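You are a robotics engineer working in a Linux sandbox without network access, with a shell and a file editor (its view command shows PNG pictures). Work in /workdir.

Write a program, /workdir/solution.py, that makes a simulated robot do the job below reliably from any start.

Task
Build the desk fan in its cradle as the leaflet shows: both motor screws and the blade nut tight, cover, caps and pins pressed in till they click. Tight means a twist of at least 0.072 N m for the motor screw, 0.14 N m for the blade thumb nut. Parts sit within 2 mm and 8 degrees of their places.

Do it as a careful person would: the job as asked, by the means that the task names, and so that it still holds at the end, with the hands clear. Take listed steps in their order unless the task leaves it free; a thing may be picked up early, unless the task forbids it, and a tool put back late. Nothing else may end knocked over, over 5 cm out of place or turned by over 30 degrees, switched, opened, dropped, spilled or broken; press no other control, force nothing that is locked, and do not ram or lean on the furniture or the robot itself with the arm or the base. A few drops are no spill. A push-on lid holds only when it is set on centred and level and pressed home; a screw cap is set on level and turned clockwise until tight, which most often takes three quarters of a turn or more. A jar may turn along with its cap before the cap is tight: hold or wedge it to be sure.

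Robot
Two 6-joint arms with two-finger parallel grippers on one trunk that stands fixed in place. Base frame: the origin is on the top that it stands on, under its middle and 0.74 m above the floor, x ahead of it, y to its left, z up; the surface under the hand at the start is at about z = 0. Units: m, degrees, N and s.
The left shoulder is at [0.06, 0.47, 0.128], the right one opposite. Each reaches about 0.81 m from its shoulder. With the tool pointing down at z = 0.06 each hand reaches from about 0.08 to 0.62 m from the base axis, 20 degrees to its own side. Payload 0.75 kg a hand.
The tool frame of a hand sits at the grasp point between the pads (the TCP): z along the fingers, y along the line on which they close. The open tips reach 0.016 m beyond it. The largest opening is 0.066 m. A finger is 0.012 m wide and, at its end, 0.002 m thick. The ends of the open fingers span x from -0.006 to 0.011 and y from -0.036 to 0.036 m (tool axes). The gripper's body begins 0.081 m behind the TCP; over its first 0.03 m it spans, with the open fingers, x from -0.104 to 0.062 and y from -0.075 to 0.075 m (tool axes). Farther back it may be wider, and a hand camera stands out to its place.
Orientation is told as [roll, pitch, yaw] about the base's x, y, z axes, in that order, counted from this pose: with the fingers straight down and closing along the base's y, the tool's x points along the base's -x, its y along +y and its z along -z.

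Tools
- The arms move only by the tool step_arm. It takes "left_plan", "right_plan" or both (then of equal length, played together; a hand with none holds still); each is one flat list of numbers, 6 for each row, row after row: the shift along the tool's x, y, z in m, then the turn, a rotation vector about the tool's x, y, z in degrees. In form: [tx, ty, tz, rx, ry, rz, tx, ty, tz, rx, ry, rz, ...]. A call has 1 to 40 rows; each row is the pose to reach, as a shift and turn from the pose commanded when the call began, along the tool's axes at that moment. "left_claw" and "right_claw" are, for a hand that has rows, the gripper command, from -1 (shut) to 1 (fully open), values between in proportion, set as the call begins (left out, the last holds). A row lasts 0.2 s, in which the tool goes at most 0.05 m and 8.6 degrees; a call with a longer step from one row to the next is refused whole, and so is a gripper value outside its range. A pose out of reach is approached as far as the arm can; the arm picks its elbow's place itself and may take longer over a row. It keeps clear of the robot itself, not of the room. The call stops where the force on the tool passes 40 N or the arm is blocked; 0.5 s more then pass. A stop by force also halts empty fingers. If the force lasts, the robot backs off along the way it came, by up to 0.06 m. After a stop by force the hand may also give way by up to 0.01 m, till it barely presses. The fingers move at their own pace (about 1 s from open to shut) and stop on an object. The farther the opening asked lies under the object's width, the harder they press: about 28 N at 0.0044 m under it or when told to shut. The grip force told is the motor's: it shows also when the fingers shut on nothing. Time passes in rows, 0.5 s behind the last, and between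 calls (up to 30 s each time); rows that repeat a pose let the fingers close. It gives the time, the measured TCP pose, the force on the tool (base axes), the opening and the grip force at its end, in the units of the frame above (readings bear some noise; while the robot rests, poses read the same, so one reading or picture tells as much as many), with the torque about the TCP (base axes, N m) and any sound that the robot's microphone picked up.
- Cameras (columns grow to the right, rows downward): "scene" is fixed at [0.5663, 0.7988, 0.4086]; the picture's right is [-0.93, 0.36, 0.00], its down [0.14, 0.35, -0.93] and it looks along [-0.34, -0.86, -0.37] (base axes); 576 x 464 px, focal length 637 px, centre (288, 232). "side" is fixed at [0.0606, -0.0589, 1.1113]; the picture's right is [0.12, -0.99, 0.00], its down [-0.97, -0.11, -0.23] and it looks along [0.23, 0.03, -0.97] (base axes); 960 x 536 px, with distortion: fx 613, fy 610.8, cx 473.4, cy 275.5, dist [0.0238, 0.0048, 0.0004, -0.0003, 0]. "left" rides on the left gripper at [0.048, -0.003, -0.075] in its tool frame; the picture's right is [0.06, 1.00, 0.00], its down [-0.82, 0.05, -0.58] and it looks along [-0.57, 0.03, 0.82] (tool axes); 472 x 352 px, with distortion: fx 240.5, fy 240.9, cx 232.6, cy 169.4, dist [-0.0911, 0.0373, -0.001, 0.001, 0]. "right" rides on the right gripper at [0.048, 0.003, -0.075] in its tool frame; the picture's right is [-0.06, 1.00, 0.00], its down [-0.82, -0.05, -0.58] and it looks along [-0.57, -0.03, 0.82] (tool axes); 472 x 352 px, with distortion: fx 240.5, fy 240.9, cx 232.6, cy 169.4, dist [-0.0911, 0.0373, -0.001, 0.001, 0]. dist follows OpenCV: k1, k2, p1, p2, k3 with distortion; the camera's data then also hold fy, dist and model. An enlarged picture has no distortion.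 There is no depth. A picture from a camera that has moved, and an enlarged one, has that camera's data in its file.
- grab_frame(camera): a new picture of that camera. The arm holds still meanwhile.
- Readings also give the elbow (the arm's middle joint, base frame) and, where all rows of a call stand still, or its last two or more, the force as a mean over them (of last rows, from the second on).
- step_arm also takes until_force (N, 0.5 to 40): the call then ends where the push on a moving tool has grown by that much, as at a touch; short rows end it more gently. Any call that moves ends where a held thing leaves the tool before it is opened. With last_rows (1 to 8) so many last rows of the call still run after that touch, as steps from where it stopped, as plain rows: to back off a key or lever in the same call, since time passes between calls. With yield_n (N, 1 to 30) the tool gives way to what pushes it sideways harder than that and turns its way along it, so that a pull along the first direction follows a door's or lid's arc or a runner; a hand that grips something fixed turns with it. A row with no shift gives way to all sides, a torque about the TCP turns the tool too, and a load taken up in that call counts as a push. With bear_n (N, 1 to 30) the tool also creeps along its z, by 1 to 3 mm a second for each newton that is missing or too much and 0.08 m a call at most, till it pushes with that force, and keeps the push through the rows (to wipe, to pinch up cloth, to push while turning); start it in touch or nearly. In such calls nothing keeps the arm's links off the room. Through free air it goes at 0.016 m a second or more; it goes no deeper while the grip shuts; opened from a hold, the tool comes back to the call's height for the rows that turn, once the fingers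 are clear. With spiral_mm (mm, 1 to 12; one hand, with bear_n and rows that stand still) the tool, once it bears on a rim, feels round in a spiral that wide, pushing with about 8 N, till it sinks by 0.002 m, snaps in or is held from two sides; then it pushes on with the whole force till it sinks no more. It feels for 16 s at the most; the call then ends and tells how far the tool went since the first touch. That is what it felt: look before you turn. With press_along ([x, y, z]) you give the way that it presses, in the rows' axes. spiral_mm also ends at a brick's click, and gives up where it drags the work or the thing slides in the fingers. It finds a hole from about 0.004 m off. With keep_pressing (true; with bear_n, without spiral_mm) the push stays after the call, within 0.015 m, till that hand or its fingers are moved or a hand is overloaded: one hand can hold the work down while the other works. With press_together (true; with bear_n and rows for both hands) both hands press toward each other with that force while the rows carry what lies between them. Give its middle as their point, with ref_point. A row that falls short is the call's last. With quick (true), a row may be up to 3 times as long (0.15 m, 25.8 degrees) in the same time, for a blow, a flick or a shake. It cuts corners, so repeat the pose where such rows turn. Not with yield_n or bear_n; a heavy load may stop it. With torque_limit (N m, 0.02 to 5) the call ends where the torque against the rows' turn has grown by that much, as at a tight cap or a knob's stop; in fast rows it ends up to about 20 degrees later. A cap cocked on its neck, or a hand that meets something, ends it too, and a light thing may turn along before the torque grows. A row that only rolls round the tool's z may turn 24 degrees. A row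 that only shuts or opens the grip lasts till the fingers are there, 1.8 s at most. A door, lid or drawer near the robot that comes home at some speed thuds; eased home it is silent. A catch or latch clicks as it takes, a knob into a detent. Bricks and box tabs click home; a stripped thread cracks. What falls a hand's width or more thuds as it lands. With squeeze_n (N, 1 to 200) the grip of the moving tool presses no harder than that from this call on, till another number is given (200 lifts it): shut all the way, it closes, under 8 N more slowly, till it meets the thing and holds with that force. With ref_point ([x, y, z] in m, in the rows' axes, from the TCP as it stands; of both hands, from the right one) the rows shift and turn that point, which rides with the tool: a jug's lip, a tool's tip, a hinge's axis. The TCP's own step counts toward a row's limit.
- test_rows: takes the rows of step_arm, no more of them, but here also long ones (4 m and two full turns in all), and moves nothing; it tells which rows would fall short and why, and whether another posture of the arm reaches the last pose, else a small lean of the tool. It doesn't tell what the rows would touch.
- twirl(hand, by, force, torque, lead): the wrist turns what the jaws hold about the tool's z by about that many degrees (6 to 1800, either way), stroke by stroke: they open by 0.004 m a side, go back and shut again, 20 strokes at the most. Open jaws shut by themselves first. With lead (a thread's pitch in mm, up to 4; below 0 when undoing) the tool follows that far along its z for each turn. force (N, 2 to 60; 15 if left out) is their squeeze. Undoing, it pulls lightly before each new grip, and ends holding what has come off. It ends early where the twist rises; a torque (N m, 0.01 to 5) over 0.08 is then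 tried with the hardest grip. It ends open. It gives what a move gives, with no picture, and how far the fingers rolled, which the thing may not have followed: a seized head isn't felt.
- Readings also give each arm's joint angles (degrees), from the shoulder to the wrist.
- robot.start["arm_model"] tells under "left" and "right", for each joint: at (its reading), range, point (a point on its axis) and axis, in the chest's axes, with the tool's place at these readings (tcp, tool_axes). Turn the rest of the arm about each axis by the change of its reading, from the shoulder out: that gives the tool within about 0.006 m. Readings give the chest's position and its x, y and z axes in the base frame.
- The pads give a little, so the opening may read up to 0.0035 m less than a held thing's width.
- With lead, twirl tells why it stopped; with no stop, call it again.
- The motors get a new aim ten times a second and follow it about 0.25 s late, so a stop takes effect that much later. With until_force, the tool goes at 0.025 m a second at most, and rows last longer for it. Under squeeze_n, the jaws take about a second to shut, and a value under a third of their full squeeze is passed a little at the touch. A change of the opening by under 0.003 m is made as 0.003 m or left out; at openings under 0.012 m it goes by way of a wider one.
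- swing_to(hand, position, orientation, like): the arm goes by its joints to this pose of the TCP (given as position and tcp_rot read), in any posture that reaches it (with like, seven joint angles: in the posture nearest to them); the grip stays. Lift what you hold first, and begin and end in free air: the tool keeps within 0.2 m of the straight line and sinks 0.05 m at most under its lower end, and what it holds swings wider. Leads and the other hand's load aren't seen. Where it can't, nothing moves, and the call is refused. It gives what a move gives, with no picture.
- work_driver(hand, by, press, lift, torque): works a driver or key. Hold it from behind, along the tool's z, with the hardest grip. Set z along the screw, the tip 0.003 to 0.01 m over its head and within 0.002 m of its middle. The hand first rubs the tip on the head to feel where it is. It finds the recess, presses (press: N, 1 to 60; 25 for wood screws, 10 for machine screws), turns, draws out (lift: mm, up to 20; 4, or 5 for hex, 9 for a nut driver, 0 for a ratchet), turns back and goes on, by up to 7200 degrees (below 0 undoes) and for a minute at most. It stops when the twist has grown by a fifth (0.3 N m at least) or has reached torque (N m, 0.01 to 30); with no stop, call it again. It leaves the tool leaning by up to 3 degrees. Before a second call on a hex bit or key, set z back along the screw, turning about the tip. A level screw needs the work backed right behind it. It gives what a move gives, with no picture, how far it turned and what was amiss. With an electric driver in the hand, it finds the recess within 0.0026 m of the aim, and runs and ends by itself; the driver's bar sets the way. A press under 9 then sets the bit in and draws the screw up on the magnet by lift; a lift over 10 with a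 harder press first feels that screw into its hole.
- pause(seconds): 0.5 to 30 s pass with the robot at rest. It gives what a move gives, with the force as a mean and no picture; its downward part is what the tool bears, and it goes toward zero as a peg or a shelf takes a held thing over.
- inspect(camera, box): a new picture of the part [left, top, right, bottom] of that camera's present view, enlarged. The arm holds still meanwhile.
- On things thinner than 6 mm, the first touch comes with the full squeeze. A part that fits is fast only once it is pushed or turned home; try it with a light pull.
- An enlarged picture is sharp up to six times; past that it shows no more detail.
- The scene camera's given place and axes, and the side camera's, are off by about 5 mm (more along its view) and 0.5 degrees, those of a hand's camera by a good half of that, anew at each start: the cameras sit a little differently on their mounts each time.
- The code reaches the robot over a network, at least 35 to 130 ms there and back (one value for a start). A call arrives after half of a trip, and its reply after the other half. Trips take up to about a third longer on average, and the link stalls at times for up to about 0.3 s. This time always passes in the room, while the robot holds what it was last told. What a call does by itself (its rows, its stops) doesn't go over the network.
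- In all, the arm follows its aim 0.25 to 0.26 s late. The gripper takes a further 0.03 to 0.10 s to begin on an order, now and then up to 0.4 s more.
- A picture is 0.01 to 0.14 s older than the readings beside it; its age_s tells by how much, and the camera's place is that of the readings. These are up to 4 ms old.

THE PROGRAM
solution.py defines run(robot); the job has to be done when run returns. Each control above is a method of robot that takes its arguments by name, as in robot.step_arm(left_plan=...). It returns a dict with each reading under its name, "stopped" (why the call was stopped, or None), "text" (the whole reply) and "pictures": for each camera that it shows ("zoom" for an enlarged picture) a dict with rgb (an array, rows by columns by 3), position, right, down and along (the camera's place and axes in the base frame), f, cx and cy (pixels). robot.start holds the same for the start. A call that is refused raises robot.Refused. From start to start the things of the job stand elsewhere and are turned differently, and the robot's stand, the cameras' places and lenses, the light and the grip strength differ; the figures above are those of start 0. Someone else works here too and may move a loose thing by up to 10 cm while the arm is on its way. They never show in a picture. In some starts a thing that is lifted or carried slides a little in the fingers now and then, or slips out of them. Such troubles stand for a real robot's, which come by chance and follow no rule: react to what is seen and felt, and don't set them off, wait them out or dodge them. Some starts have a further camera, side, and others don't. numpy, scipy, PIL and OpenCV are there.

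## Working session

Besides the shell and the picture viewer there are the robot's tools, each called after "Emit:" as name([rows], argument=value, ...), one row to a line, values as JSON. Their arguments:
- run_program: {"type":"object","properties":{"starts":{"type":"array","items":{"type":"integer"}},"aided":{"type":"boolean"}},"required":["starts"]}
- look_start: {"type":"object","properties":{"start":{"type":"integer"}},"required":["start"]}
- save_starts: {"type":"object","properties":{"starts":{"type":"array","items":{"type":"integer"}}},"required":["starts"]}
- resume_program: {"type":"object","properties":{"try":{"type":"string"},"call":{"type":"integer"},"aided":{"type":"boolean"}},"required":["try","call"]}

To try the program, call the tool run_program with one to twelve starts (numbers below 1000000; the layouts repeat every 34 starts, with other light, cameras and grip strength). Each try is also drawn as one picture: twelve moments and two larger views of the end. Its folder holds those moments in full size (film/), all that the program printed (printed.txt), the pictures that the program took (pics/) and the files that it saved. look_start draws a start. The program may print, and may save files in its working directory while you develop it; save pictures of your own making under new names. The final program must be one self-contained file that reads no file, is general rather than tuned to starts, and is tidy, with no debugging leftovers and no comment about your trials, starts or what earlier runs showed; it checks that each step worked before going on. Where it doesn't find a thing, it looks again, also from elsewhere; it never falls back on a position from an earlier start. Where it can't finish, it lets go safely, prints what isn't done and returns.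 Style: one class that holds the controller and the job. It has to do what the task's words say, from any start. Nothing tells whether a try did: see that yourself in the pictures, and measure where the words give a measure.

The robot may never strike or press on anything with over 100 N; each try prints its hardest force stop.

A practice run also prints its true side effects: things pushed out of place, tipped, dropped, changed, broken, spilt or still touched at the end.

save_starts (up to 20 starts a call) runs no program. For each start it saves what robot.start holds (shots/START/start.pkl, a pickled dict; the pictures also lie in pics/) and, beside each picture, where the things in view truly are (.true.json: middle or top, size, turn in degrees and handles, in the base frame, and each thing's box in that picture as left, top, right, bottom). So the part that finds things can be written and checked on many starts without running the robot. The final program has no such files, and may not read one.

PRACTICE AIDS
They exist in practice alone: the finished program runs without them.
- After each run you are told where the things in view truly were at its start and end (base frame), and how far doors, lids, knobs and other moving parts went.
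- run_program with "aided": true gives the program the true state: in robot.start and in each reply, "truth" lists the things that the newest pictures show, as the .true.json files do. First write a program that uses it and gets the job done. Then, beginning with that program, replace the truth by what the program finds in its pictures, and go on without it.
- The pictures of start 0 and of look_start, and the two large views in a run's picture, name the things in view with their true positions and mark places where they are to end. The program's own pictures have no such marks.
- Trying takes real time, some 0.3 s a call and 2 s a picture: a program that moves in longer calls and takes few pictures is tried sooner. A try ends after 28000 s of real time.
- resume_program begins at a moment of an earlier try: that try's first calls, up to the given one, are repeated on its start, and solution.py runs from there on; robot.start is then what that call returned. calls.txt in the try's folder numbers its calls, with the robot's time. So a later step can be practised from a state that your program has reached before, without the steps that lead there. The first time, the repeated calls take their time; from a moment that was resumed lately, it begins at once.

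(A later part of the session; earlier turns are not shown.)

```bash
cd /workdir && cat src/30_vision.py src/40_look.py src/42_survey.py
```

```text
    # ---------------------------------------------------------- edge fitting

    @staticmethod
    def project(picture, points):
        """Pixels and depths of points."""
        seen = apply(picture.view, points)
        depth = np.maximum(seen[..., 2], 1e-3)
        return seen[..., :2] / depth[..., None] * picture.f + picture.centre, depth

    @staticmethod
    def hides(model, points, eye):
        """Whether the model stands between the eye and each point (all in its frame)."""
        way = unit(eye - points)
        rise = np.maximum(way[:, 2], 0.05)
        near = np.maximum(-points[:, 2] / rise, 1.2 * MM)
        far = np.minimum((model.top - points[:, 2]) / rise, norm(eye - points))
        run = near[:, None] + np.maximum(far - near, 0)[:, None] * np.linspace(0, 1, 48) ** 1.5
        probes = points[:, None] + way[:, None] * run[..., None]
        cells = np.clip(np.round(probes[..., :2] / MM * 2 + 400).astype(int), 0, 799)
        return (model.relief[cells[..., 1], cells[..., 0]] > probes[..., 2] + 0.3 * MM).any(1)

    @staticmethod
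    def behind_fingers(picture, points):
        """Whether a finger stands between the camera and each point."""
        both = np.vstack([inverse(picture.view)[:3, 3], points])
        hidden = np.zeros(len(points), bool)
        for (tool, width), side in itertools.product(picture.hands, (1, -1)):
            local = apply(inverse(tool), both) * (1, side, 1) - (0, width / 2, 0)
            outside = local @ FINGER_WEDGE[:, :3].T - FINGER_WEDGE[:, 3]
            at_eye, at_point = outside[0], outside[1:]
            slope = at_point - at_eye
            cut = -at_eye / np.where(np.abs(slope) < 1e-12, 1e-12, slope)
            enter = np.where(slope < 0, cut, 0).max(1)
            leave = np.where(slope >= 0, cut, 1).min(1)
            hidden |= np.maximum(enter, 0) < np.minimum(leave, 1)
        return hidden

    def edges(self, model, pose, picture, screens=()):
        """The model's edge points that the picture can show, with tangents and tints."""
        eye = inverse(picture.view @ pose)[:3, 3]
        points, tangents, tints = [model.points], [model.tangents], [model.tints]
        for a, b, ra, rb, tint in model.tubes:
            axis = unit(b - a)
            across = eye - a - axis * ((eye - a) @ axis)
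            lean = (ra + (rb - ra) * ((eye - a) @ axis) / norm(b - a)) / max(norm(across), 1e-6)
            if abs(lean) < 0.9:
                count = max(int(norm(b - a) / model.step), 2)
                share = ((np.arange(count) + 0.5) / count)[:, None]
                for side in (1, -1):
                    out = unit(across) * lean + side * np.cross(axis, unit(across)) * np.sqrt(1 - lean ** 2)
                    start, end = a + out * ra, b + out * rb
                    points.append(start + (end - start) * share)
                    tangents.append(np.tile(side * unit(end - start), (count, 1)))
                    tints.append(np.tile(tint, (count, 1)))
        points, tangents, tints = np.vstack(points), np.vstack(tangents), np.vstack(tints)
        pixels, depth = self.project(picture, apply(pose, points))
        shown = (pixels > 4).all(1) & (pixels < np.array(picture.image.shape[1::-1]) - 5).all(1) & (depth > 0.02)
        points, tangents, tints = points[shown], tangents[shown], tints[shown]
        shown = ~self.hides(model, points, eye) & ~self.behind_fingers(picture, apply(pose, points))
        for other, place in screens:
            into = inverse(place) @ pose
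            shown &= ~self.hides(other, apply(into, points), apply(into, eye))
        return points[shown], tangents[shown], tints[shown]

    def outline(self, picture, pose, points, tangents):
        """Pixels, outward normals and pixels per metre of edge points."""
        pixels, depth = self.project(picture, apply(pose, points))
        along = unit(self.project(picture, apply(pose, points + tangents * 1e-4))[0] - pixels)
        return pixels, np.c_[-along[:, 1], along[:, 0]], picture.f / depth

    @staticmethod
    def match(picture, pixels, normals, tints, reach):
        """For each edge point the offset (px) and contrast of the best edge within its reach (px)."""
        span = int(np.clip(np.ceil(reach.max()), 2, 40)) + 2
        offsets = np.arange(-span, span + 1)
        along = np.c_[normals[:, 1], -normals[:, 0]]
        line = pixels[:, None] + normals[:, None] * offsets[:, None]
        profile = 0
        for aside in (-1.5, 0, 1.5):
            at = (line + aside * along[:, None]).astype(np.float32)
            profile = profile + cv2.remap(picture.image, at, None, cv2.INTER_LINEAR,
                                          borderMode=cv2.BORDER_REPLICATE) / 3
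        fall = profile[:, :-2] - profile[:, 2:]
        fall = np.where(tints.any(1)[:, None], np.einsum("nkc,nc->nk", fall, tints), norm(fall) * 0.6)
        before, here, after = fall[:, :-2], fall[:, 1:-1], fall[:, 2:]
        offsets = offsets[2:-2]
        peak = (here > before) & (here >= after) & (np.abs(offsets) <= reach[:, None] + 1)
        strong = np.maximum(np.where(peak, here, 0).max(1, keepdims=True), 1e-6)
        merit = np.where(peak, np.minimum(here / strong, 0.6), 0) * np.exp(-(offsets / reach[:, None]) ** 2)
        rows, best = np.arange(len(pixels)), merit.argmax(1)
        a, b, c = before[rows, best], here[rows, best], after[rows, best]
        fine = np.clip((a - c) / np.minimum(2 * (a - 2 * b + c), -1e-6), -0.5, 0.5)
        return offsets[best] + fine, np.where(merit[rows, best] > 0, b, 0)

    def fit(self, model, pictures, guess, slack, reach, screens=(), prior=None):
        """Fits the model's pose to the pictures.

        slack: how far (mm, degrees; the model's axes) it may lie from the prior pose.
        reach: how far (mm) from the guess its edges are sought at first.
        The result tells the share of the edges that were found, and how sure the pose is.
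        """
        pose, prior = guess, guess if prior is None else prior
        stiffness = 1 / (np.array(slack, float) * UNITS) ** 2
        result = SimpleNamespace(pose=guess, share=0.0, count=0, spread=np.full(6, np.inf), grip=np.zeros((6, 6)))
        reaches = [reach] + [r for r in (4.0, 2.5, 1.5, 1.0) if r < reach] + [0.7, 0.6]
        for number, reach in enumerate(reaches):
            if number in (0, 2):
                sets = [(p, *self.edges(model, pose, p, screens)) for p in pictures]
                sets = [s for s in sets if len(s[1])]
            if not sets:
                return result
            rows, misses, contrasts, noises = [], [], [], []
            for picture, points, tangents, tints in sets:
                pixels, normals, scale = self.outline(picture, pose, points, tangents)
                offset, contrast = self.match(picture, pixels, normals, tints, np.maximum(reach * MM * scale, 1.5))
                to_camera = picture.view @ pose
                seen = apply(to_camera, points)
                pull = np.c_[normals, -(normals * seen[:, :2]).sum(1) / seen[:, 2]] @ to_camera[:3, :3]
                rows.append(np.c_[pull, np.cross(points, pull)])
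                misses.append(offset / scale)
                contrasts.append(contrast)
                noises.append(np.hypot(0.25 / scale, 0.08 * MM))
            rows, misses, contrasts, noises = (np.concatenate(x) for x in (rows, misses, contrasts, noises))
            trust = np.clip((contrasts - 1.0) / 4.0, 0, 1)
            away, change = step_of(inverse(prior) @ pose), np.zeros(6)
            for limit in (1.2, 0.8, 0.6, 0.45):
                limit = np.maximum(limit * reach * MM, 4 * noises)
                weight = trust * np.clip(1 - ((misses - rows @ change) / limit) ** 2, 0, 1) ** 2 / (3 * noises) ** 2
                grip = rows.T @ (rows * weight[:, None])
                change = np.linalg.solve(grip + np.diag(stiffness), rows.T @ (weight * misses) - stiffness * away)
            pose = pose @ motion(change)
        found = trust * (np.abs(misses - rows @ change) < 3 * noises)
        return SimpleNamespace(pose=pose, share=found.mean(), count=found.sum(), grip=grip,
                               spread=np.sqrt(np.diag(np.linalg.inv(grip + np.diag(stiffness)))))

    def search(self, model, picture, guess, radius, yaws, grain, keep=3, screens=()):
        """The best few poses among the guess shifted in its plane (mm) and turned about its z."""
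        blur = max(0.55 * grain * MM * picture.f / self.project(picture, guess[:3, 3])[1], 0.6)
        shrink = min(1.0, 1.2 / blur)
        image = cv2.resize(picture.image, None, fx=shrink, fy=shrink, interpolation=cv2.INTER_AREA)
        image = cv2.GaussianBlur(image, (0, 0), blur * shrink)
        slopes = np.concatenate([cv2.Sobel(image, cv2.CV_32F, 1, 0), cv2.Sobel(image, cv2.CV_32F, 0, 1)], 2) / 4
        slopes[[0, -1]] = slopes[:, [0, -1]] = 0
        side = np.arange(-int(radius / grain), int(radius / grain) + 1) * grain * MM
        grid = np.array([(x, y) for x in side for y in side if np.hypot(x, y) <= radius * MM + 1e-9])
        found = []
        for yaw in yaws:
            pose = guess @ turn(z=yaw)
            if not found or abs(yaw - listed) > 20:
                listed, edges = yaw, self.edges(model, pose, picture, screens)
                points, tangents, tints = (x[::max(len(edges[0]) // 90, 1)] for x in edges)
            if len(points) < 8:
                continue
            pixels, normals, _ = self.outline(picture, pose, points, tangents)
            moved = apply(pose, points)[None] + (grid @ guess[:3, :2].T)[:, None]
            at = np.round((self.project(picture, moved)[0] + 0.5) * shrink - 0.5).astype(int)
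            slope = slopes[np.clip(at[..., 1], 0, len(image) - 1), np.clip(at[..., 0], 0, image.shape[1] - 1)]
            fall = -(slope[..., :3] * normals[:, :1] + slope[..., 3:] * normals[:, 1:])
            fall = np.where(tints.any(1), (fall * tints).sum(2), norm(fall) * 0.6)
            score = (fall / (np.abs(fall) + 4)).mean(1)
            found.append((score.max(), guess @ lying(*grid[score.argmax()], yaw)))
        best = []
        for score, pose in sorted(found, key=lambda item: -item[0]):
            if all(norm(apply(pose, points) - apply(other, points)).max() > 4 * grain * MM for other in best):
                best.append(pose)
            if len(best) == keep:
                break
        return best


    # --------------------------------------------------------------- looking

    def picture(self, arm, points=None, margin=6.0, most=5.0):
        """An undistorted picture from a hand's camera, enlarged to the points with a margin (mm)."""
        size, lens = arm.size, arm.lens
        low, high = np.zeros(2), size
        if points is not None:
            seen = apply(inverse(self.tool(arm) @ arm.mount), points)
            depth = np.maximum(seen[:, 2:], 0.02)
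            rays = np.clip(np.vstack([(seen[:, :2] + way * margin * MM) / depth for way in (1, -1)]), -1.2, 1.2)
            square = (rays ** 2).sum(1, keepdims=True)
            pixels = rays * (1 + lens["dist"][0] * square + lens["dist"][1] * square ** 2) * lens["f"]
            pixels = np.clip(pixels + (lens["cx"], lens["cy"]), 0, size)
            span = size * np.clip((np.ptp(pixels, axis=0) / size).max(), 1 / most, 1)
            low = np.clip((pixels.min(0) + pixels.max(0) - span) / 2, 0, size - span)
            high = low + span
        return self.snap(arm, low, high)

    def snap(self, arm, low, high):
        shot = self.robot.inspect(camera=arm.name, box=np.r_[low, high].tolist())["pictures"]["zoom"]
        read = self.told_angles(arm, self.told_camera(shot) @ inverse(arm.told_mount))
        tool, mate = chain(arm.base, read + arm.zeros)[6], self.other(arm)
        image = shot["rgb"].astype(np.float32)
        return SimpleNamespace(image=cv2.GaussianBlur(image, (0, 0), 0.7), f=shot["f"], read=read, tool=tool,
                               centre=np.array([shot["cx"], shot["cy"]]) - 0.5, view=inverse(tool @ arm.mount),
                               hands=[(tool, arm.width), (self.tool(mate), mate.width)])

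    def eye_pose(self, arm, target, distance, roll=0.0, slant=(0.0, 0.0), up=0.25):
        """The tool pose from which the camera sees the target, above the fingers, from that far.

        slant: the line of sight's lean (degrees) outward from the shoulder and to the left of that.
        roll: the camera's turn about that line; at 0 the fingers are on the shoulder's side.
        """
        out = np.degrees(np.arctan2(*(np.array(target) - arm.base[:3, 3])[1::-1]))
        sight = shift(*target) @ turn(z=out) @ turn(slant[1], -slant[0]) @ turn(z=roll - 90) @ turn(x=180)
        return sight @ shift(z=-distance) @ turn(x=-np.degrees(np.arctan(up))) @ inverse(arm.mount)

    # ----------------------------------------------------------- calibration

    def match_readings(self):
        """Learns how the told places of the cameras go with the told tool poses."""
        steps = {arm.name: [] for arm in self.arms}
        for _ in range(4):
            self.note(self.robot.pause(seconds=1.5))
            for arm in self.arms:
                shot = self.robot.inspect(camera=arm.name, box=[0, 0, *arm.size.tolist()])["pictures"]["zoom"]
                steps[arm.name].append(step_of(inverse(self.told_pose(arm.name) @ arm.told_mount) @ self.told_camera(shot)))
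        for arm in self.arms:
            arm.told_mount = arm.told_mount @ motion(np.mean(steps[arm.name][1:], 0))

    def recalibrate(self, arm):
        """Fits the arm's errors to all its sights of the cradle."""
        reads = np.array([sight.read for sight in arm.sights])

        def misses(errors):
            base, zeros, mount = self.geometry(arm, errors)
            cameras = chain(base, reads + zeros)[:, 6] @ mount
            return np.array([sight.scale @ step_of(camera @ sight.cradle) for sight, camera in zip(arm.sights, cameras)])

        for number in range(6):
            miss = misses(arm.errors)
            trust = 1 / np.sqrt(1 + (miss ** 2).sum(1, keepdims=True) / (15 if number > 2 else np.inf))
            slopes = np.array([((misses(arm.errors + step) - miss) * trust).ravel() for step in np.eye(18) * 1e-6]).T / 1e-6
            rows = np.r_[slopes, np.diag(1 / DOUBT)]
            arm.errors = arm.errors - np.linalg.lstsq(rows, np.r_[(miss * trust).ravel(), arm.errors / DOUBT], rcond=None)[0]
        arm.base, arm.zeros, arm.mount = self.geometry(arm, arm.errors)
        self.note_stands()
        return (misses(arm.errors) ** 2).sum(1)

    def sight_cradle(self, arm):
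        """Finds the cradle in a new picture and adds that to the arm's sights."""
        count = len(arm.sights)
        picture = self.picture(arm) if count < 2 else self.picture(arm, CRADLE.points, 25 if count < 4 else 8)
        tries = [(12, 2, (0,))] * (count > 3) + [(40, 3, (-4, 0, 4))] * (count > 0) + [(110, 4.5, range(-8, 9, 4))]
        for radius, grain, yaws in tries:
            fits = []
            for guess in self.search(CRADLE, picture, shift(), radius, yaws, grain):
                for lean in [(0, 0)] + [(4, 0), (-4, 0), (0, 4), (0, -4)] * (radius > 20):
                    rough = self.fit(CRADLE, [picture], guess @ turn(*lean), (20, 20, 20, 5, 5, 5), 3 * grain)
                    fits.append(self.fit(CRADLE, [picture], rough.pose, (20, 20, 20, 5, 5, 5), 3))
            best = max(fits, key=lambda fit: fit.count, default=None)
            if best and best.share > 0.62 and best.count > 200:
                noise = 2 * np.linalg.inv(best.grip) + np.diag(np.array([0.25, 0.25, 0.25, 0.06, 0.06, 0.06]) * UNITS) ** 2
                arm.sights.append(SimpleNamespace(read=picture.read, cradle=picture.view @ best.pose,
                                                  scale=np.linalg.inv(np.linalg.cholesky(noise))))
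                return self.recalibrate(arm)

    def calibrate(self, arm):
        """Looks at the cradle from many sides to learn where the arm and its camera truly are."""
        views = [(0.36, 0, (10, 0)), (0.34, 60, (15, 0)), (0.34, -60, (15, 0)), (0.3, 0, (-5, 15)), (0.3, 180, (15, 0)),
                 (0.27, 110, (30, -15)), (0.27, -110, (30, 15)), (0.3, 0, (30, -20)), (0.25, 90, (0, 10)),
                 (0.25, -90, (0, -10)), (0.24, 150, (-5, -12)), (0.24, -150, (35, 12)), (0.26, 30, (20, 25)),
                 (0.26, -30, (-5, -22)), (0.3, 75, (35, 0)), (0.3, -75, (5, 20)), (0.33, 20, (0, 0))]
        for distance, roll, slant in views:
            for _ in range(40):
                goal = posture(arm.base, self.eye_pose(arm, (0.015, 0, 0), distance, roll, slant, 0.3))
                if goal is not None and self.room(arm, goal) > 0.03 and chain(arm.base, goal)[6, 2, 3] > 0.11:
                    self.travel(arm, goal, rest=2)
                    misses = self.sight_cradle(arm)
                    if misses is not None and (misses < 25).sum() >= 12:
                        return
                    break
                distance, roll = distance + self.random.normal(0.002, 0.01), roll + self.random.normal(0, 8)
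                slant = slant + self.random.normal((1, 0), 3)
        if len(arm.sights) < 6:
            raise Trouble("the cradle wasn't found")


    # ---------------------------------------------------------------- survey

    def viewpoint(self, arm, target, distance, floor=0.1, slant=(0, 0), scatter=14):
        """A free posture, near the present one, in which the camera sees the target; with its cost."""
        best = (np.inf, None)
        for attempt in range(260):
            if attempt > 90 and best[1] is not None:
                break
            away = self.random.normal(0, scatter * (0.4 + attempt / 130), 2)
            far = distance * self.random.uniform(0.92, 1.08 + attempt / 1000)
            pose = self.eye_pose(arm, target, far, self.random.uniform(-180, 180), away + slant)
            goal = posture(arm.base, pose)
            if goal is None or pose[2, 3] < floor or goal[2] < 30 * DEG:
                continue
            cost = norm(away) / 10 + np.abs(goal - self.angles(arm)).max() * 0.5
            if cost < best[0] and self.room(arm, goal).min() > 0.022:
                sight = np.linspace(target, (pose @ arm.mount)[:3, 3], 12)[3:]
                if self.gaps(sight).min() > 0.015:
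                    best = (cost, goal)
        return best

    def sweep(self, spots):
        """Overlapping pictures of the bench round the spots."""
        pictures = []
        for arm in self.arms:
            for x, y in spots:
                if (y > 0) == (arm is self.left):
                    cost, goal = self.viewpoint(arm, (x, y, 0), 0.29, 0.12)
                    if goal is not None:
                        self.work_with(arm)
                        self.travel(arm, goal)
                        pictures.append(self.snap(arm, arm.size * (0.19, 0.02), arm.size * (0.81, 0.64)))
        return pictures

    def work_with(self, arm):
        """Gets the other arm out of the way."""
        mate = self.other(arm)
        if np.abs(self.angles(mate) - PARKED * (mate.side, 1, 1, 1, 1, 1)).max() > 4 * DEG:
            self.park(mate)
```

```bash
cd /workdir && cat dev/run.py dev/ol.py dev/truths.py && cat exp/m1.py exp/m2.py && cat solution.py && ls ck data exp runs
```

```text
"""development runner: builds the program from src/, logs, checkpoints"""
import sys,os,glob,pickle,traceback,time
sys.path.insert(0,'/workdir/dev')
SRC=''.join(open(f).read() for f in sorted(glob.glob('/workdir/src/*.py')))
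open('fan_built.py','w').write(SRC) if os.getcwd().startswith('/workdir/runs') else None
import linecache; linecache.cache['fan']=(len(SRC),None,SRC.splitlines(True),'fan')
exec(compile(SRC,'fan','exec'),globals())
np.set_printoptions(precision=2,suppress=True,linewidth=160)
RUN=os.path.basename(os.getcwd()); START=int(RUN.split('start')[-1].split('_')[0]) if 'start' in RUN else None
LOG=open('log.txt','w',buffering=1) if START is not None else sys.stdout
T0=time.time()
class Spy:
    def __init__(s,robot): s.r=robot; s.n=0; s.start=robot.start; s.Refused=robot.Refused; s.clock=robot.start.get('clock',0); s.truth=robot.start.get('truth')
    def __getattr__(s,k):
        f=getattr(s.r,k)
        def g(**a):
            out=f(**a); s.n+=1; s.clock=out.get('clock',s.clock)
            if out.get('truth') is not None: s.truth=out['truth']
            if out.get('stopped'): log('STOPPED',k,out['stopped'])
            for l in out.get('text','').split('\n'):
                if 'sound' in l or 'heard' in l or 'short' in l: log('TEXT',l)
            return out
        return g
SPY=None
def log(*a): print(f'[{SPY.n if SPY else 0} {SPY.clock if SPY else 0:.0f}s {time.time()-T0:.0f}r]',*a,file=LOG)
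def checkpoint(b,name):
    b.note(b.robot.pause(seconds=.5))
    d={k:v for k,v in b.__dict__.items() if k!='robot'}
    pickle.dump((SPY.n,d),open(f'/workdir/ck/{START}_{name}.pkl','wb')); log('CHECKPOINT',name,SPY.n); print('ck',name,RUN,SPY.n)
def begin(robot,name=None):
    global SPY
    SPY=Spy(robot)
    if name is None: return FanBuilder(SPY)
    b=FanBuilder.__new__(FanBuilder); SPY.n,d=pickle.load(open(f'/workdir/ck/{START}_{name}.pkl','rb')); b.__dict__.update(d); b.robot=SPY; b.note(robot.start); return b
def guarded(fn):
    def run(robot):
        try: fn(robot)
        except Exception:
            t=traceback.format_exc(); log(t); print('\n'.join(l for l in t.split('\n') if not set(l)<=set(' ^~'))[-700:])
    return run
"""offline helpers for the world-frame code"""
import sys; sys.path.insert(0,'/workdir/dev')
import run
from run import *
from mont import mont
from scipy.spatial import cKDTree
import inspect as _i
B=FanBuilder.__new__(FanBuilder)
def ck(name):
    b=FanBuilder.__new__(FanBuilder); b.__dict__.update(pickle.load(open(f'/workdir/ck/{name}.pkl','rb'))[1]); return b
def defaults(fn): return {k:v.default for k,v in _i.signature(fn).parameters.items()}
def overlay(p,items,scale=1,gain=1.0,crop=None,screens=(),rad=14):
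    im=cv2.resize(np.clip(p.image*gain,0,255).astype(np.uint8)[:,:,::-1],None,fx=scale,fy=scale,interpolation=cv2.INTER_CUBIC).copy(); al=[]
    for m,X in items:
        P,D,W=B.edges(m,X,p,screens)
        if not len(P): continue
        u,n,s=B.outline(p,X,P,D); o,c=B.match(p,u,n,W,np.maximum(0.7e-3*s,1.5)); al.append(u)
        for a,oo,cc,ss in zip(u,o,c,s):
            ok=cc>2.5 and abs(oo)<3*np.hypot(.25,.08e-3*ss)
            cv2.circle(im,tuple(np.round(((a+.5)*scale-.5)*16).astype(int)),rad,(255,0,255) if ok else (0,0,255) if cc>2.5 else (0,255,255),-1,cv2.LINE_AA,4)
    if crop is not None and al:
        u=np.vstack(al)*scale; lo=np.maximum(u.min(0)-crop,0).astype(int); hi=(u.max(0)+crop).astype(int); im=im[lo[1]:hi[1],lo[0]:hi[0]]
    return im.copy()
def rgb(p,gain=1): return np.clip(p.image*gain,0,255).astype(np.uint8)[:,:,::-1].copy()
def refine(fn,par,free,views,reach=(1.5,1.0,0.7,0.5,0.5),slack=(30,30,30,8,8,8),sig=2.0):
    """views: list of [pictures, pose]; fits the parameters named in free together with the poses"""
    par=dict(par); p0=np.array([par[k] for k in free],float)
    for rc in reach:
        m=fn(**par); ms=[fn(**dict(par,**{k:par[k]+1e-3})) for k in free]
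        H=np.eye(len(free))/sig**2; g=(p0-[par[k] for k in free])/sig**2
        for v in views:
            r=B.fit(m,v[0],v[1],slack,rc); v[1]=r.pose; v[2:]=[r]
            A=[];b=[];w=[]
            for p in v[0]:
                P,D,W=B.edges(m,v[1],p)
                if not len(P): continue
                u,n,s=B.outline(p,v[1],P,D); o,c=B.match(p,u,n,W,np.maximum(rc*1e-3*s,1.5))
                cols=[]
                for m2 in ms:
                    P2,_,_=B.edges(m2,v[1],p); d,i=cKDTree(P2).query(P)
                    u2=B.project(p,apply(v[1],P2[i]))[0]; cols.append(np.where(d<2e-5,((u2-u)*n).sum(1)/s*1e6,0))
                for k in range(6):
                    e=np.zeros(6); e[k]=1e-6; u2=B.project(p,apply(v[1]@motion(e),P))[0]; cols.append(((u2-u)*n).sum(1)/s*1e6)
                A.append(np.array(cols).T); b.append(o/s*1e3); nz=np.hypot(.25/s*1e3,.08)
                w.append(np.clip((c-1)/4,0,1)*np.clip(1-(o/s*1e3/np.maximum(rc,4*nz))**2,0,1)**2/(3*nz)**2)
            if not A: continue
            A=np.vstack(A);b=np.concatenate(b);w=np.concatenate(w); N=A.T@(A*w[:,None]); r=A.T@(w*b); k=len(free)
            N[k:,k:]+=np.diag(1/(np.array(slack)*np.r_[1,1,1,[17.45]*3])**2)
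            S=N[:k,k:]@np.linalg.inv(N[k:,k:]); H+=N[:k,:k]-S@N[k:,:k]; g=g+r[:k]-S@r[k:]
        d=np.linalg.solve(H,g)
        for k,x in zip(free,d): par[k]+=float(x)
    sd=np.sqrt(np.diag(np.linalg.inv(H)))
    print(', '.join(f'{k}={par[k]:.2f}({s:.2f})' for k,s in zip(free,sd)),'| share',[round(float(v[2].share),2) for v in views])
    return par
def unpack(p): p.image=p.image.astype(np.float32); return p
def closeups(name,starts=(0,5)):
    return [(t,unpack(p)) for S in starts for t,p in pickle.load(open(f'/workdir/data/close{S}.pkl','rb')) if name in t['name']]
def survey(S): return [unpack(p) for p in pickle.load(open(f'/workdir/data/sv{S}.pkl','rb'))]
def rect(p,X,z,xr,yr,s=0.15,grid=10,gain=1.0):
    xs=np.arange(xr[0],xr[1],s); ys=np.arange(yr[1],yr[0],-s)
    G=np.stack(np.meshgrid(xs,ys),-1); P=np.concatenate([G,np.full(G.shape[:2]+(1,),z)],-1)/1000
    u=B.project(p,apply(X,P))[0].astype(np.float32)
    im=np.clip(cv2.remap(p.image,u,None,cv2.INTER_CUBIC)[:,:,::-1]*gain,0,255).astype(np.uint8).copy(); o=im.copy()
    if grid:
        for x in np.arange(np.ceil(xr[0]/grid)*grid,xr[1],grid):
            i=int(round((x-xr[0])/s)); cv2.line(o,(i,0),(i,len(ys)),(0,0,255),1); [cv2.putText(m,'%g'%x,(i+2,len(ys)-4),0,0.4,(0,255,255)) for m in(im,o)]
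        for y in np.arange(np.ceil(yr[0]/grid)*grid,yr[1],grid):
            i=int(round((yr[1]-y)/s)); cv2.line(o,(0,i),(len(xs),i),(0,0,255),1); [cv2.putText(m,'%g'%y,(2,i-2),0,0.4,(0,255,255)) for m in(im,o)]
    return cv2.addWeighted(im,0.75,o,0.25,0)
def ray(p,u):
    C=inverse(p.view); return C[:3,3],unit(C[:3,:3]@np.r_[(np.array(u)-p.centre)/p.f,1])
def tri(*obs):
    A=np.zeros((3,3)); b=np.zeros(3)
    for p,u in obs:
        o,d=ray(p,u); M=np.eye(3)-np.outer(d,d); A+=M; b+=M@o
    return np.linalg.solve(A,b)
def bp(p,u,z):
    o,d=ray(p,u); return o+d*(z-o[2])/d[2]
import json,glob,numpy as np
def truth(S):
    out={}
    for f in glob.glob(f'/workdir/shots/{S%34}/pics/*.true.json'):
        for t in json.load(open(f))['things']: out[(t['name'],tuple(t['centre']))]=t
    T=list(out.values()); scr=[t for t in T if t['name']=='motor screw']
    off=np.array([scr[0]['centre'][0]-.133,max(t['centre'][1] for t in scr)-.1,0])
    if len(scr)==1 and off[1]<-.06: off[1]+=.04
    for t in T: t['w']=np.array(t['centre'])-off
    return T,off
import sys; sys.path.insert(0,'/workdir/dev')
from ol import *
def ring(points,count): return [np.array(points,float)@turn(z=360*i/count)[:2,:2].T if len(points[0])==2 else apply(turn(z=360*i/count),np.array(points,float)) for i in range(count)]
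def housing(ix=67,iy=96,d0=-38,d1=-41,pr=7.5,ph=3.95,pp=58,so=66.4,si=64.3,sz=39,to=17.1,ti=15.7,tz=15,mo=6,mi=3.2,mz=22,mx=26,top=46,bot=0,fy=29):
    f=[(top,LIGHT,oblong(-70,70,-99,99,6),oblong(-ix,ix,d0,iy,1),oblong(-ix,ix,-iy,d1,1)),(bot,GREEN,oblong(-70,70,-99,99,6)),
       (sz,LIGHT,disc(so,0,fy),disc(si,0,fy)),(tz,LIGHT,disc(to,0,fy),disc(ti,0,fy)),(30,None,oblong(-69,69,-98,-39))]
    f+=[(top,LIGHT,disc(pr,x*pp,fy+y*pp),disc(ph,x*pp,fy+y*pp)) for x in(1,-1) for y in(1,-1)]
    f+=[(mz,LIGHT,disc(mo,x*mx,fy),disc(mi,x*mx,fy)) for x in(1,-1)]
    return drawing(1.5,f)
def motor(r=14,ze=25,ro=7,ri=3.3,ex=26,zc=27.5,rc=13.2,rb=5.5,zb=31,rt=2,zt=46,rs=2.8,w0=9,w1=6.6,rr=14):
    a=np.linspace(-2.3,2.3,20); ear=np.c_[ex+ro*np.cos(a),ro*np.sin(a)]
    f=[(zc,ANY,disc(rc)),(zc,None,disc(r)),(zb,BRASS,disc(rb)),(zt,None,disc(rs)),(0,DARK,disc(rr))]; L=[]
    for s in(1,-1):
        f+=[(ze,None,s*np.vstack([(10,-w0),(20,-w1),ear,(20,w1),(10,w0)]),disc(ri,s*ex))]
        L+=[(LIGHT,*np.c_[s*ear,[ze]*20]),(LIGHT,*np.c_[disc(ri,s*ex)[::-1],[ze]*72]),(LIGHT,(s*12,-s*w0,ze),(s*20,-s*w1,ze)),(LIGHT,(s*20,s*w1,ze),(s*12,s*w0,ze))]
    return drawing(1,f,[post(rs,zb+2,zt-2,ANY)],L)
def rotor(r=13,h=3.2,bx=51.4,by=16.4,cx=59.9,cy=11.8,dx=55.2,dy=-13.8,ex=45.9,ey=-20.2,fx=27.2,fy=-16.4,zl=1,zt=10,ay=.3):
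    L=[(LIGHT,*np.c_[disc(h)[::-1],[zt]*72])]; f=[(zt,None,disc(r))]
    for b in ring([(17,-12.3,zl),(fx,fy,zl),(ex,ey,zl),(dx,dy,zl),(cx,cy,zt),(bx,by,zt),(13,ay,zt)],5): L.append((LIGHT,*b[1:]))
    a=np.radians(np.linspace(6,50,8))
    for b in ring(np.c_[r*np.cos(a),r*np.sin(a),[zt]*8],5): L.append((LIGHT,*b))
    for b in ring([(13,-4),(dx-3,0),(cx,cy),(bx,by),(13,ay)],5): f.append((zt-4,None,b))
    return drawing(1.5,f,(),L)
def nut(r=12.1,a=.6,zt=14,rb=12.3,zb=0):
    return drawing(1,[(zt,ORANGE,disc(r)),(zb,ORANGE,disc(rb))],[post(rb,zb,zt,ORANGE)])
def hub(r=19,z1=8,z0=4,wo=11.5,wi=10.7,zw=11):
    return drawing(1.2,[(z1,ORANGE,disc(r)),(z0,ORANGE,disc(r)),(zw,(0,.3,.7),disc(wo),disc(wi))][:2],(),[((0,.3,.7),*np.c_[disc(wo),[zw]*72]),((0,.3,.7),*np.c_[disc(wi)[::-1],[zw]*72])])
def wheel(r=12.5,zt=13,rb=13.7,rt=13):
    return drawing(1,[(zt,ANY,disc(r)),(0,DARK,disc(rb))],[((0,0,0),(0,0,zt-1),rb,rt,DARK)])
def battery(lx=20,ly=8,zt=18,hx=32.5,r=9,y=9.5):
    return drawing(1.5,[(zt,ROSY,oblong(-lx,lx,-ly,ly)),(zt-.5,None,oblong(-hx,hx,-y,y))],[((-hx+2,s*y,9),(hx-2,s*y,9),r,r,TEAL) for s in(1,-1)])
def board(hx=22,hy=17,zb=1.6,px=15,ph=1.8,rc=7.7,zc=10,rs=3,zt=28,rt=1.7):
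    return drawing(1,[(zb,GREEN,oblong(-hx,hx,-hy,hy),disc(ph,px),disc(ph,-px)),(zc,(1,-.5,.5),disc(rc)),(zt,None,disc(rs))],[post(rs,zc+1,zt-3,BRASS)],[(BRASS,*np.c_[disc(rt),[zt]*72])])
def cover(hx=70,hy=28.5,rc=6,zt=19,px=36,py=0,ph=4,z0=6,ry=28.5):
    return drawing(1.5,[(zt,LIGHT,oblong(-hx,hx,-hy,hy,rc),disc(ph,px,py)),(z0,LIGHT,oblong(-hx,hx,-hy,hy,rc))])
def guard(h=70,rc=6,zt=16,p=58,ph=3.9,ro=64,rh=17,zh=28,rs=12,z0=0):
    return drawing(1.5,[(zt,LIGHT,oblong(-h,h,-h,h,rc),disc(ro),*[disc(ph,a*p,b*p) for a in(1,-1) for b in(1,-1)]),(z0,LIGHT,oblong(-h,h,-h,h,rc)),(zt,None,disc(ro+1)),(zh,None,disc(rh))],(),[(LIGHT,*np.c_[disc(rh),[zh]*72])])
def pin(rh=6.5,z1=23,z2=30.5,zt=32,rt=5.2,rs=2.6,zs=4,r0=1.3):
    return drawing(.8,(),[post(rh,z1,z2,DARK),post(rs,zs,z1-1,DARK),((0,0,0),(0,0,zs),r0,rs,DARK)],[(ANY,*np.c_[disc(rt),[zt]*72]),(ANY,*np.c_[disc(rh),[z1]*72])])
NAMES=dict(housing='housing',motor='eared',rotor='rotor',nut='nut',hub='hub',wheel='wheel',battery='battery pack',board='board',cover='cover',guard='guard',pin='pin')
def groups(n,m):
    out=[]
    for S in(0,5):
        C=closeups(NAMES[n],(S,)); keys=sorted({tuple(t['centre']) for t,p in C})
        for k in keys:
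            P=[p for t,p in C if tuple(t['centre'])==k]; t=[t for t,p in C if tuple(t['centre'])==k][0]
            X=lying(*t['w'][:2],t['yaw']); yaws=range(0,72,3) if n=='rotor' else (0,)
            if n=='pin': X=lying(*t['w'][:2],0,t['w'][2]); G=[X@turn(z=y)@turn(y=80)@shift(z=-.016) for y in range(0,360,10)]
            else: G=B.search(m,P[0],X,8,yaws,1.)
            rs=[B.fit(m,P,g,(8,8,3,1,1,5) if n!='pin' else (5,5,5,10,10,.1),3) for g in G]
            if rs:
                r=max(rs,key=lambda r:r.count)
                if r.share>.25: out.append([P,r.pose,r])
    return out
if __name__=='__main__':
    ims=[]
    for n in sys.argv[1:]:
        fn=globals()[n]; par=defaults(fn); V=groups(n,fn()); print(n,end=': ')
        fixed=dict(housing=['top'],motor=['r','zt','rt','ex'],rotor=['zt'],nut=['a','zt'],hub=['zw'],wheel=['zt'],battery=['zt','hx'],board=['zt'],cover=['zt','ry','hx'],guard=['zh','rs','h'],pin=['zt'])[n]
        par=refine(fn,par,[k for k in par if k not in fixed],V,reach=(3,2,1.5,1,.7,.5,.5),slack=(8,8,3,1,1,5) if n!='pin' else (5,5,5,10,10,.1)); m=fn(**par)
        print('    z',[round(v[1][2,3]*1000,1) for v in V],'tilt',[round(tilt(v[1]),1) for v in V])
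        ims+=[overlay(p,[(m,V[0][1])],gain=1.3,crop=12) for p in V[0][0][-2:]]
    mont(ims,'/workdir/v/a.png',5,380)
import sys; sys.path.insert(0,'/workdir/dev'); sys.path.insert(0,'/workdir/exp')
from m1 import *
def lobed(r,a,n=10):
    t=np.linspace(0,2*np.pi,120,endpoint=False); return (r+a*np.cos(n*t))[:,None]*np.c_[np.cos(t),np.sin(t)]
def nut(r=12.4,a=.6,zt=14,rb=12.6,ab=.4,rt=12.8): return drawing(1,[(zt,ORANGE,lobed(r,a)),(0,ORANGE,lobed(rb,ab))],[post(rt,0,zt,ORANGE)])
V=[]
for S in(0,5):
  for t,p in closeups('nut',(S,)):
    m=nut(); r=max([B.fit(m,[p],g,(8,8,3,1,1,5),2) for g in B.search(m,p,lying(*t['w'][:2]),6,range(0,36,3),.6)],key=lambda r:r.count); V.append([[p],r.pose])
par=refine(nut,defaults(nut),['r','a','rb','ab','rt'],V,slack=(8,8,.5,1,1,5)); m=nut(**par)
ims=[overlay(v[0][0],[(m,v[1])],crop=12) for v in V[:3]]
def screw(rh=4.5,z1=12,z2=15.8,zt=17,rt=3.6,rs=2.5,rp=6.8,zp=9,ri=3.3):
    return drawing(.6,[(zt,None,disc(rh-.3))],[post(rh,z1,z2,ANY),post(rs,zp,z1,LIGHT)],[(LIGHT,*np.c_[disc(rt),[zt]*72]),(ANY,*np.c_[disc(rh),[z2]*72]),(ANY,*np.c_[disc(rh),[z1]*72]),(ANY,*np.c_[disc(rp),[zp]*72])])
C=closeups('screw',(0,)); V=[]
for k in(0,3):
    P=[p for t,p in C[k:k+3]]; t=C[k][0]; r=B.fit(screw(),P,shift(*t['w'][:2],.021),(3,3,1,1,1,.1),2); V.append([P,r.pose])
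par=refine(screw,defaults(screw),['rh','z1','z2','rt','rs','zp'],V,slack=(3,3,1,1,1,.1)); print([v[1][:3,3]*1000 for v in V])
ims+=[overlay(p,[(screw(**par),V[0][1])],crop=12) for p in V[0][0]]
mont(ims,'/workdir/v/a.png',6,280)
import sys; sys.path.insert(0,'/workdir/dev')
from run import *
from truths import truth
def pack(p): p=SimpleNamespace(**p.__dict__); p.image=p.image.astype(np.float16); return p
@guarded
def run(robot):
    b=begin(robot); M=[]
    old=FanBuilder.snap
    def snap(s,arm,lo,hi):
        p=old(s,arm,lo,hi); M.append((arm.name,step_of(inverse(s.tool(arm))@p.tool)/UNITS)); return p
    FanBuilder.snap=snap
    b.park(b.right); b.calibrate(b.left); b.park(b.left); b.calibrate(b.right)
    checkpoint(b,'cal')
    for k in range(4): b.note(b.robot.pause(seconds=1)); b.picture(b.left); b.picture(b.right); log(M[-2:])
    for h in('left','right'): A=np.array([m for n,m in M if n==h]); log(h,A.mean(0),A.std(0))
    P=b.sweep(SPOTS); log(len(P),len(SPOTS)); pickle.dump([pack(p) for p in P],open(f'/workdir/data/sv{START}.pkl','wb'))
    T,off=truth(START); out=[]
    T.append(dict(name='driver',w=np.array([-.005,.424,.16]),size=[.06,.06,.16],yaw=0,tilt=0))
    for t in sorted(T,key=lambda t:-t['w'][1]):
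        arm=b.left if t['w'][1]>0 else b.right; b.work_with(arm); s=np.array(t['size']); R=max(s)*.55
        for sl in((10,0),(35,25),(25,-35)):
            d=.12+R*1.3 if t['name']!='driver' else .25
            if t['name']=='driver': sl=(sl[0]*.4+50,sl[1]*.6)
            c,g=b.viewpoint(arm,t['w'],d,.06,sl,6)
            if g is None: continue
            try: b.travel(arm,g,rest=3)
            except Trouble as e: log(e); continue
            pts=apply(lying(*t['w'][:2],t['yaw'],t['w'][2]),np.array(list(itertools.product((-.5,.5),repeat=3)))*(s if t['tilt']<20 else .025))
            out.append((t,pack(b.picture(arm,pts,4))))
    pickle.dump(out,open(f'/workdir/data/close{START}.pkl','wb')); log('done',len(out))
ck:
0_cal.pkl
17_cal.pkl
5_cal.pkl

data:
batt_a.pkl
batt_a.png
batt_b.pkl
batt_b.png
board_a.pkl
board_a.png
board_b.pkl
board_b.png
cal0.pkl
cal17.pkl
cal3.pkl
cal4.pkl
calfit0.pkl
calfit17.pkl
calfit3.pkl
calfit4.pkl
close0.pkl
close5.pkl
cover_a.pkl
cover_a.png
cover_b.pkl
cover_b.png
drv.pkl
drv.png
f0_left_-0.7.pkl
f0_left_-0.7.png
f0_left_0.pkl
f0_left_0.png
f0_left_1.pkl
f0_left_1.png
f0_right_-0.7.pkl
f0_right_-0.7.png
f0_right_0.pkl
f0_right_0.png
f0_right_1.pkl
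f0_right_1.png
f17_left_-0.7.pkl
f17_left_-0.7.png
f17_left_0.pkl
f17_left_0.png
f17_left_1.pkl
f17_left_1.png
f17_right_-0.7.pkl
f17_right_-0.7.png
f17_right_0.pkl
f17_right_0.png
f17_right_1.pkl
f17_right_1.png
f3_left_-0.7.pkl
f3_left_-0.7.png
f3_left_0.pkl
f3_left_0.png
f3_left_1.pkl
f3_left_1.png
f3_right_-0.7.pkl
f3_right_-0.7.png
f3_right_0.pkl
f3_right_0.png
f3_right_1.pkl
f3_right_1.png
f4_left_-0.7.pkl
f4_left_-0.7.png
f4_left_0.pkl
f4_left_0.png
f4_left_1.pkl
f4_left_1.png
f4_right_-0.7.pkl
f4_right_-0.7.png
f4_right_0.pkl
f4_right_0.png
f4_right_1.pkl
f4_right_1.png
fing_left_-0.5.pkl
fing_left_-0.5.png
fing_left_-0.8.pkl
fing_left_-0.8.png
fing_left_-1.pkl
fing_left_-1.png
fing_left_0.5.pkl
fing_left_0.5.png
fing_left_0.pkl
fing_left_0.png
fing_left_1.pkl
fing_left_1.png
fing_right_-0.5.pkl
fing_right_-0.5.png
fing_right_-0.8.pkl
fing_right_-0.8.png
fing_right_-1.pkl
fing_right_-1.png
fing_right_0.5.pkl
fing_right_0.5.png
fing_right_0.pkl
fing_right_0.png
fing_right_1.pkl
fing_right_1.png
fric0.pkl
fric4.pkl
grip-111_-1.pkl
grip-111_-1.png
grip-111_0.pkl
grip-111_0.png
grip-111_1.pkl
grip-111_1.png
grip-21_-1.pkl
grip-21_-1.png
grip-21_1.pkl
grip-21_1.png
guard_a.pkl
guard_a.png
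guard_b.pkl
guard_b.png
hcap_a.pkl
hcap_a.png
hcap_b.pkl
hcap_b.png
hous_a.pkl
hous_a.png
hous_b.pkl
hous_b.png
leaf.pkl
leaf.png
mid.pkl
mid.png
motor_a.pkl
motor_a.png
motor_b.pkl
motor_b.png
nut_a.pkl
nut_a.png
nut_b.pkl
nut_b.png
pin_a.pkl
pin_a.png
rack_a.pkl
rack_a.png
rotor_a.pkl
rotor_a.png
rotor_b.pkl
rotor_b.png
screw_a.pkl
screw_a.png
side0.pkl
side0.png
sv0.pkl
sv5.pkl
wcap_a.pkl
wcap_a.png
wcap_b.pkl
wcap_b.png

exp:
__pycache__
c4.py
c5.py
cal1.py
cal2.py
cal3.py
fr1.py
fr2.py
fr3.py
m1.py
m2.py
t1.py
t2.py
t3.py

runs:
002_start0
004_start0
005_start0
006_start0
007_start0
008_start0
008_start17
008_start3
008_start4
009_start0
009_start3
010_start0
011_start0
011_start4
012_start0
012_start17
013_start0
013_start5
```

View /workdir/start0/pics/000_scene.png

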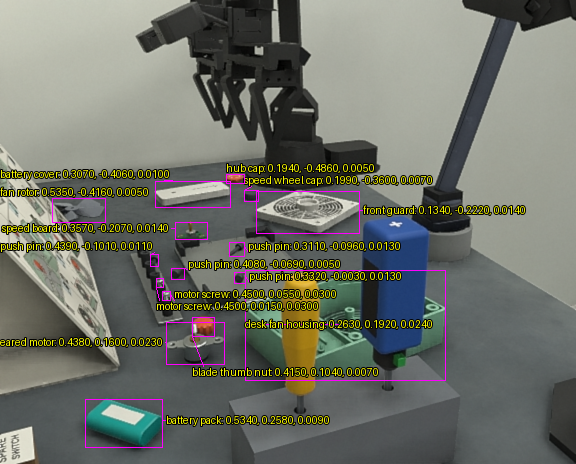

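View /workdir/data/leaf.png

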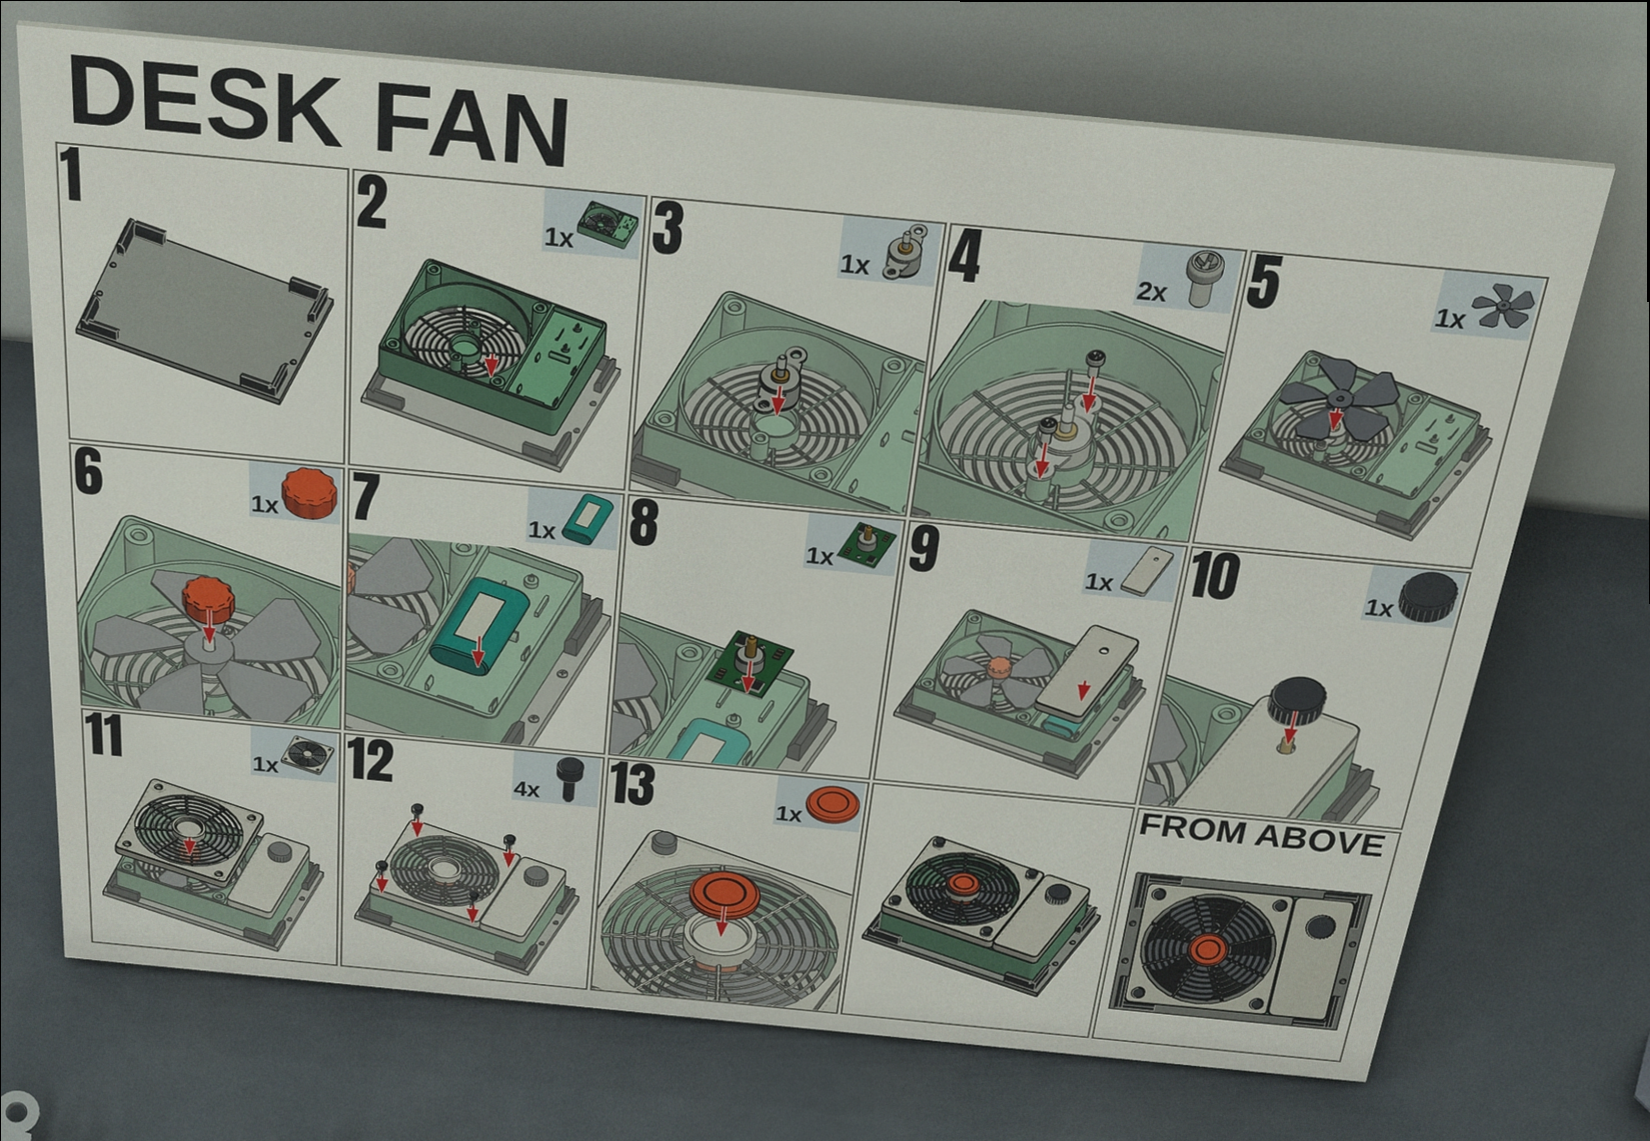

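```bash
cd /workdir && python3 -c "
import cv2,glob
for f in ['data/leaf.png','data/drv.png','data/hous_a.png']: print(f,cv2.imread(f).shape)
"; ls pics v | head -40; cat dev/mont.py dev/plot.py
```

```text
data/leaf.png (1141, 1650, 3)
data/drv.png (1056, 1000, 3)
data/hous_a.png (901, 1019, 3)
pics:

v:
a.png
b.png
m0.png
m1.png
m2.png
import sys,cv2,numpy as np
def mont(files,out,cols=3,size=520,labels=None,gain=1.0):
    ims=[]
    for i,f in enumerate(files):
        a=cv2.imread(f) if isinstance(f,str) else f
        k=size/max(a.shape[:2]); a=cv2.resize(a,None,fx=k,fy=k,interpolation=cv2.INTER_AREA if k<1 else cv2.INTER_CUBIC)
        a=np.clip(a*gain,0,255).astype(np.uint8)
        cv2.putText(a,labels[i] if labels else (f.split('/')[-1][:-4] if isinstance(f,str) else str(i)),(4,16),0,0.5,(0,255,255),1); ims.append(a)
    h=max(a.shape[0] for a in ims); w=max(a.shape[1] for a in ims)
    rows=-(-len(ims)//cols); m=np.zeros((rows*h,cols*w,3),np.uint8)
    for i,a in enumerate(ims): m[i//cols*h:i//cols*h+a.shape[0],i%cols*w:i%cols*w+a.shape[1]]=a
    cv2.imwrite(out,m)
if __name__=='__main__': mont(sys.argv[4:],sys.argv[1],int(sys.argv[2]),int(sys.argv[3]))
import numpy as np,cv2
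COL=[(200,0,0),(0,0,220),(0,150,0),(0,150,220),(160,0,160),(120,120,0),(0,0,0)]
def plot(series,title='',size=(300,220),line=False):
    """series: list of (x,y)"""
    W,H=size; im=np.full((H,W,3),255,np.uint8)
    X=np.concatenate([np.ravel(s[0]) for s in series]); Y=np.concatenate([np.ravel(s[1]) for s in series])
    x0,x1,y0,y1=X.min(),X.max()+1e-9,Y.min(),Y.max()+1e-9
    f=lambda x,y:(int(38+(x-x0)/(x1-x0)*(W-46)),int(H-16-(y-y0)/(y1-y0)*(H-32)))
    for y in np.linspace(y0,y1,5): cv2.line(im,f(x0,y),f(x1,y),(230,230,230)); cv2.putText(im,'%.3g'%y,(0,f(x0,y)[1]+3),0,.33,(0,0,0))
    for x in np.linspace(x0,x1,4): cv2.putText(im,'%.3g'%x,(f(x,y0)[0]-14,H-3),0,.33,(0,0,0))
    if y0<0<y1: cv2.line(im,f(x0,0),f(x1,0),(150,150,150))
    for k,(x,y) in enumerate(series):
        p=[f(a,b) for a,b in zip(x,y)]
        for a in p: cv2.circle(im,a,2,COL[k%7],-1)
        if line and p: cv2.polylines(im,[np.array(p)],False,COL[k%7])
    cv2.putText(im,title,(40,11),0,.4,(0,0,0)); return im
def grid(ims,cols,out='/workdir/v/a.png'):
    ims=list(ims)
    while len(ims)%cols: ims.append(np.full_like(ims[0],255))
    cv2.imwrite(out,np.vstack([np.hstack(ims[i:i+cols]) for i in range(0,len(ims),cols)]))
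```

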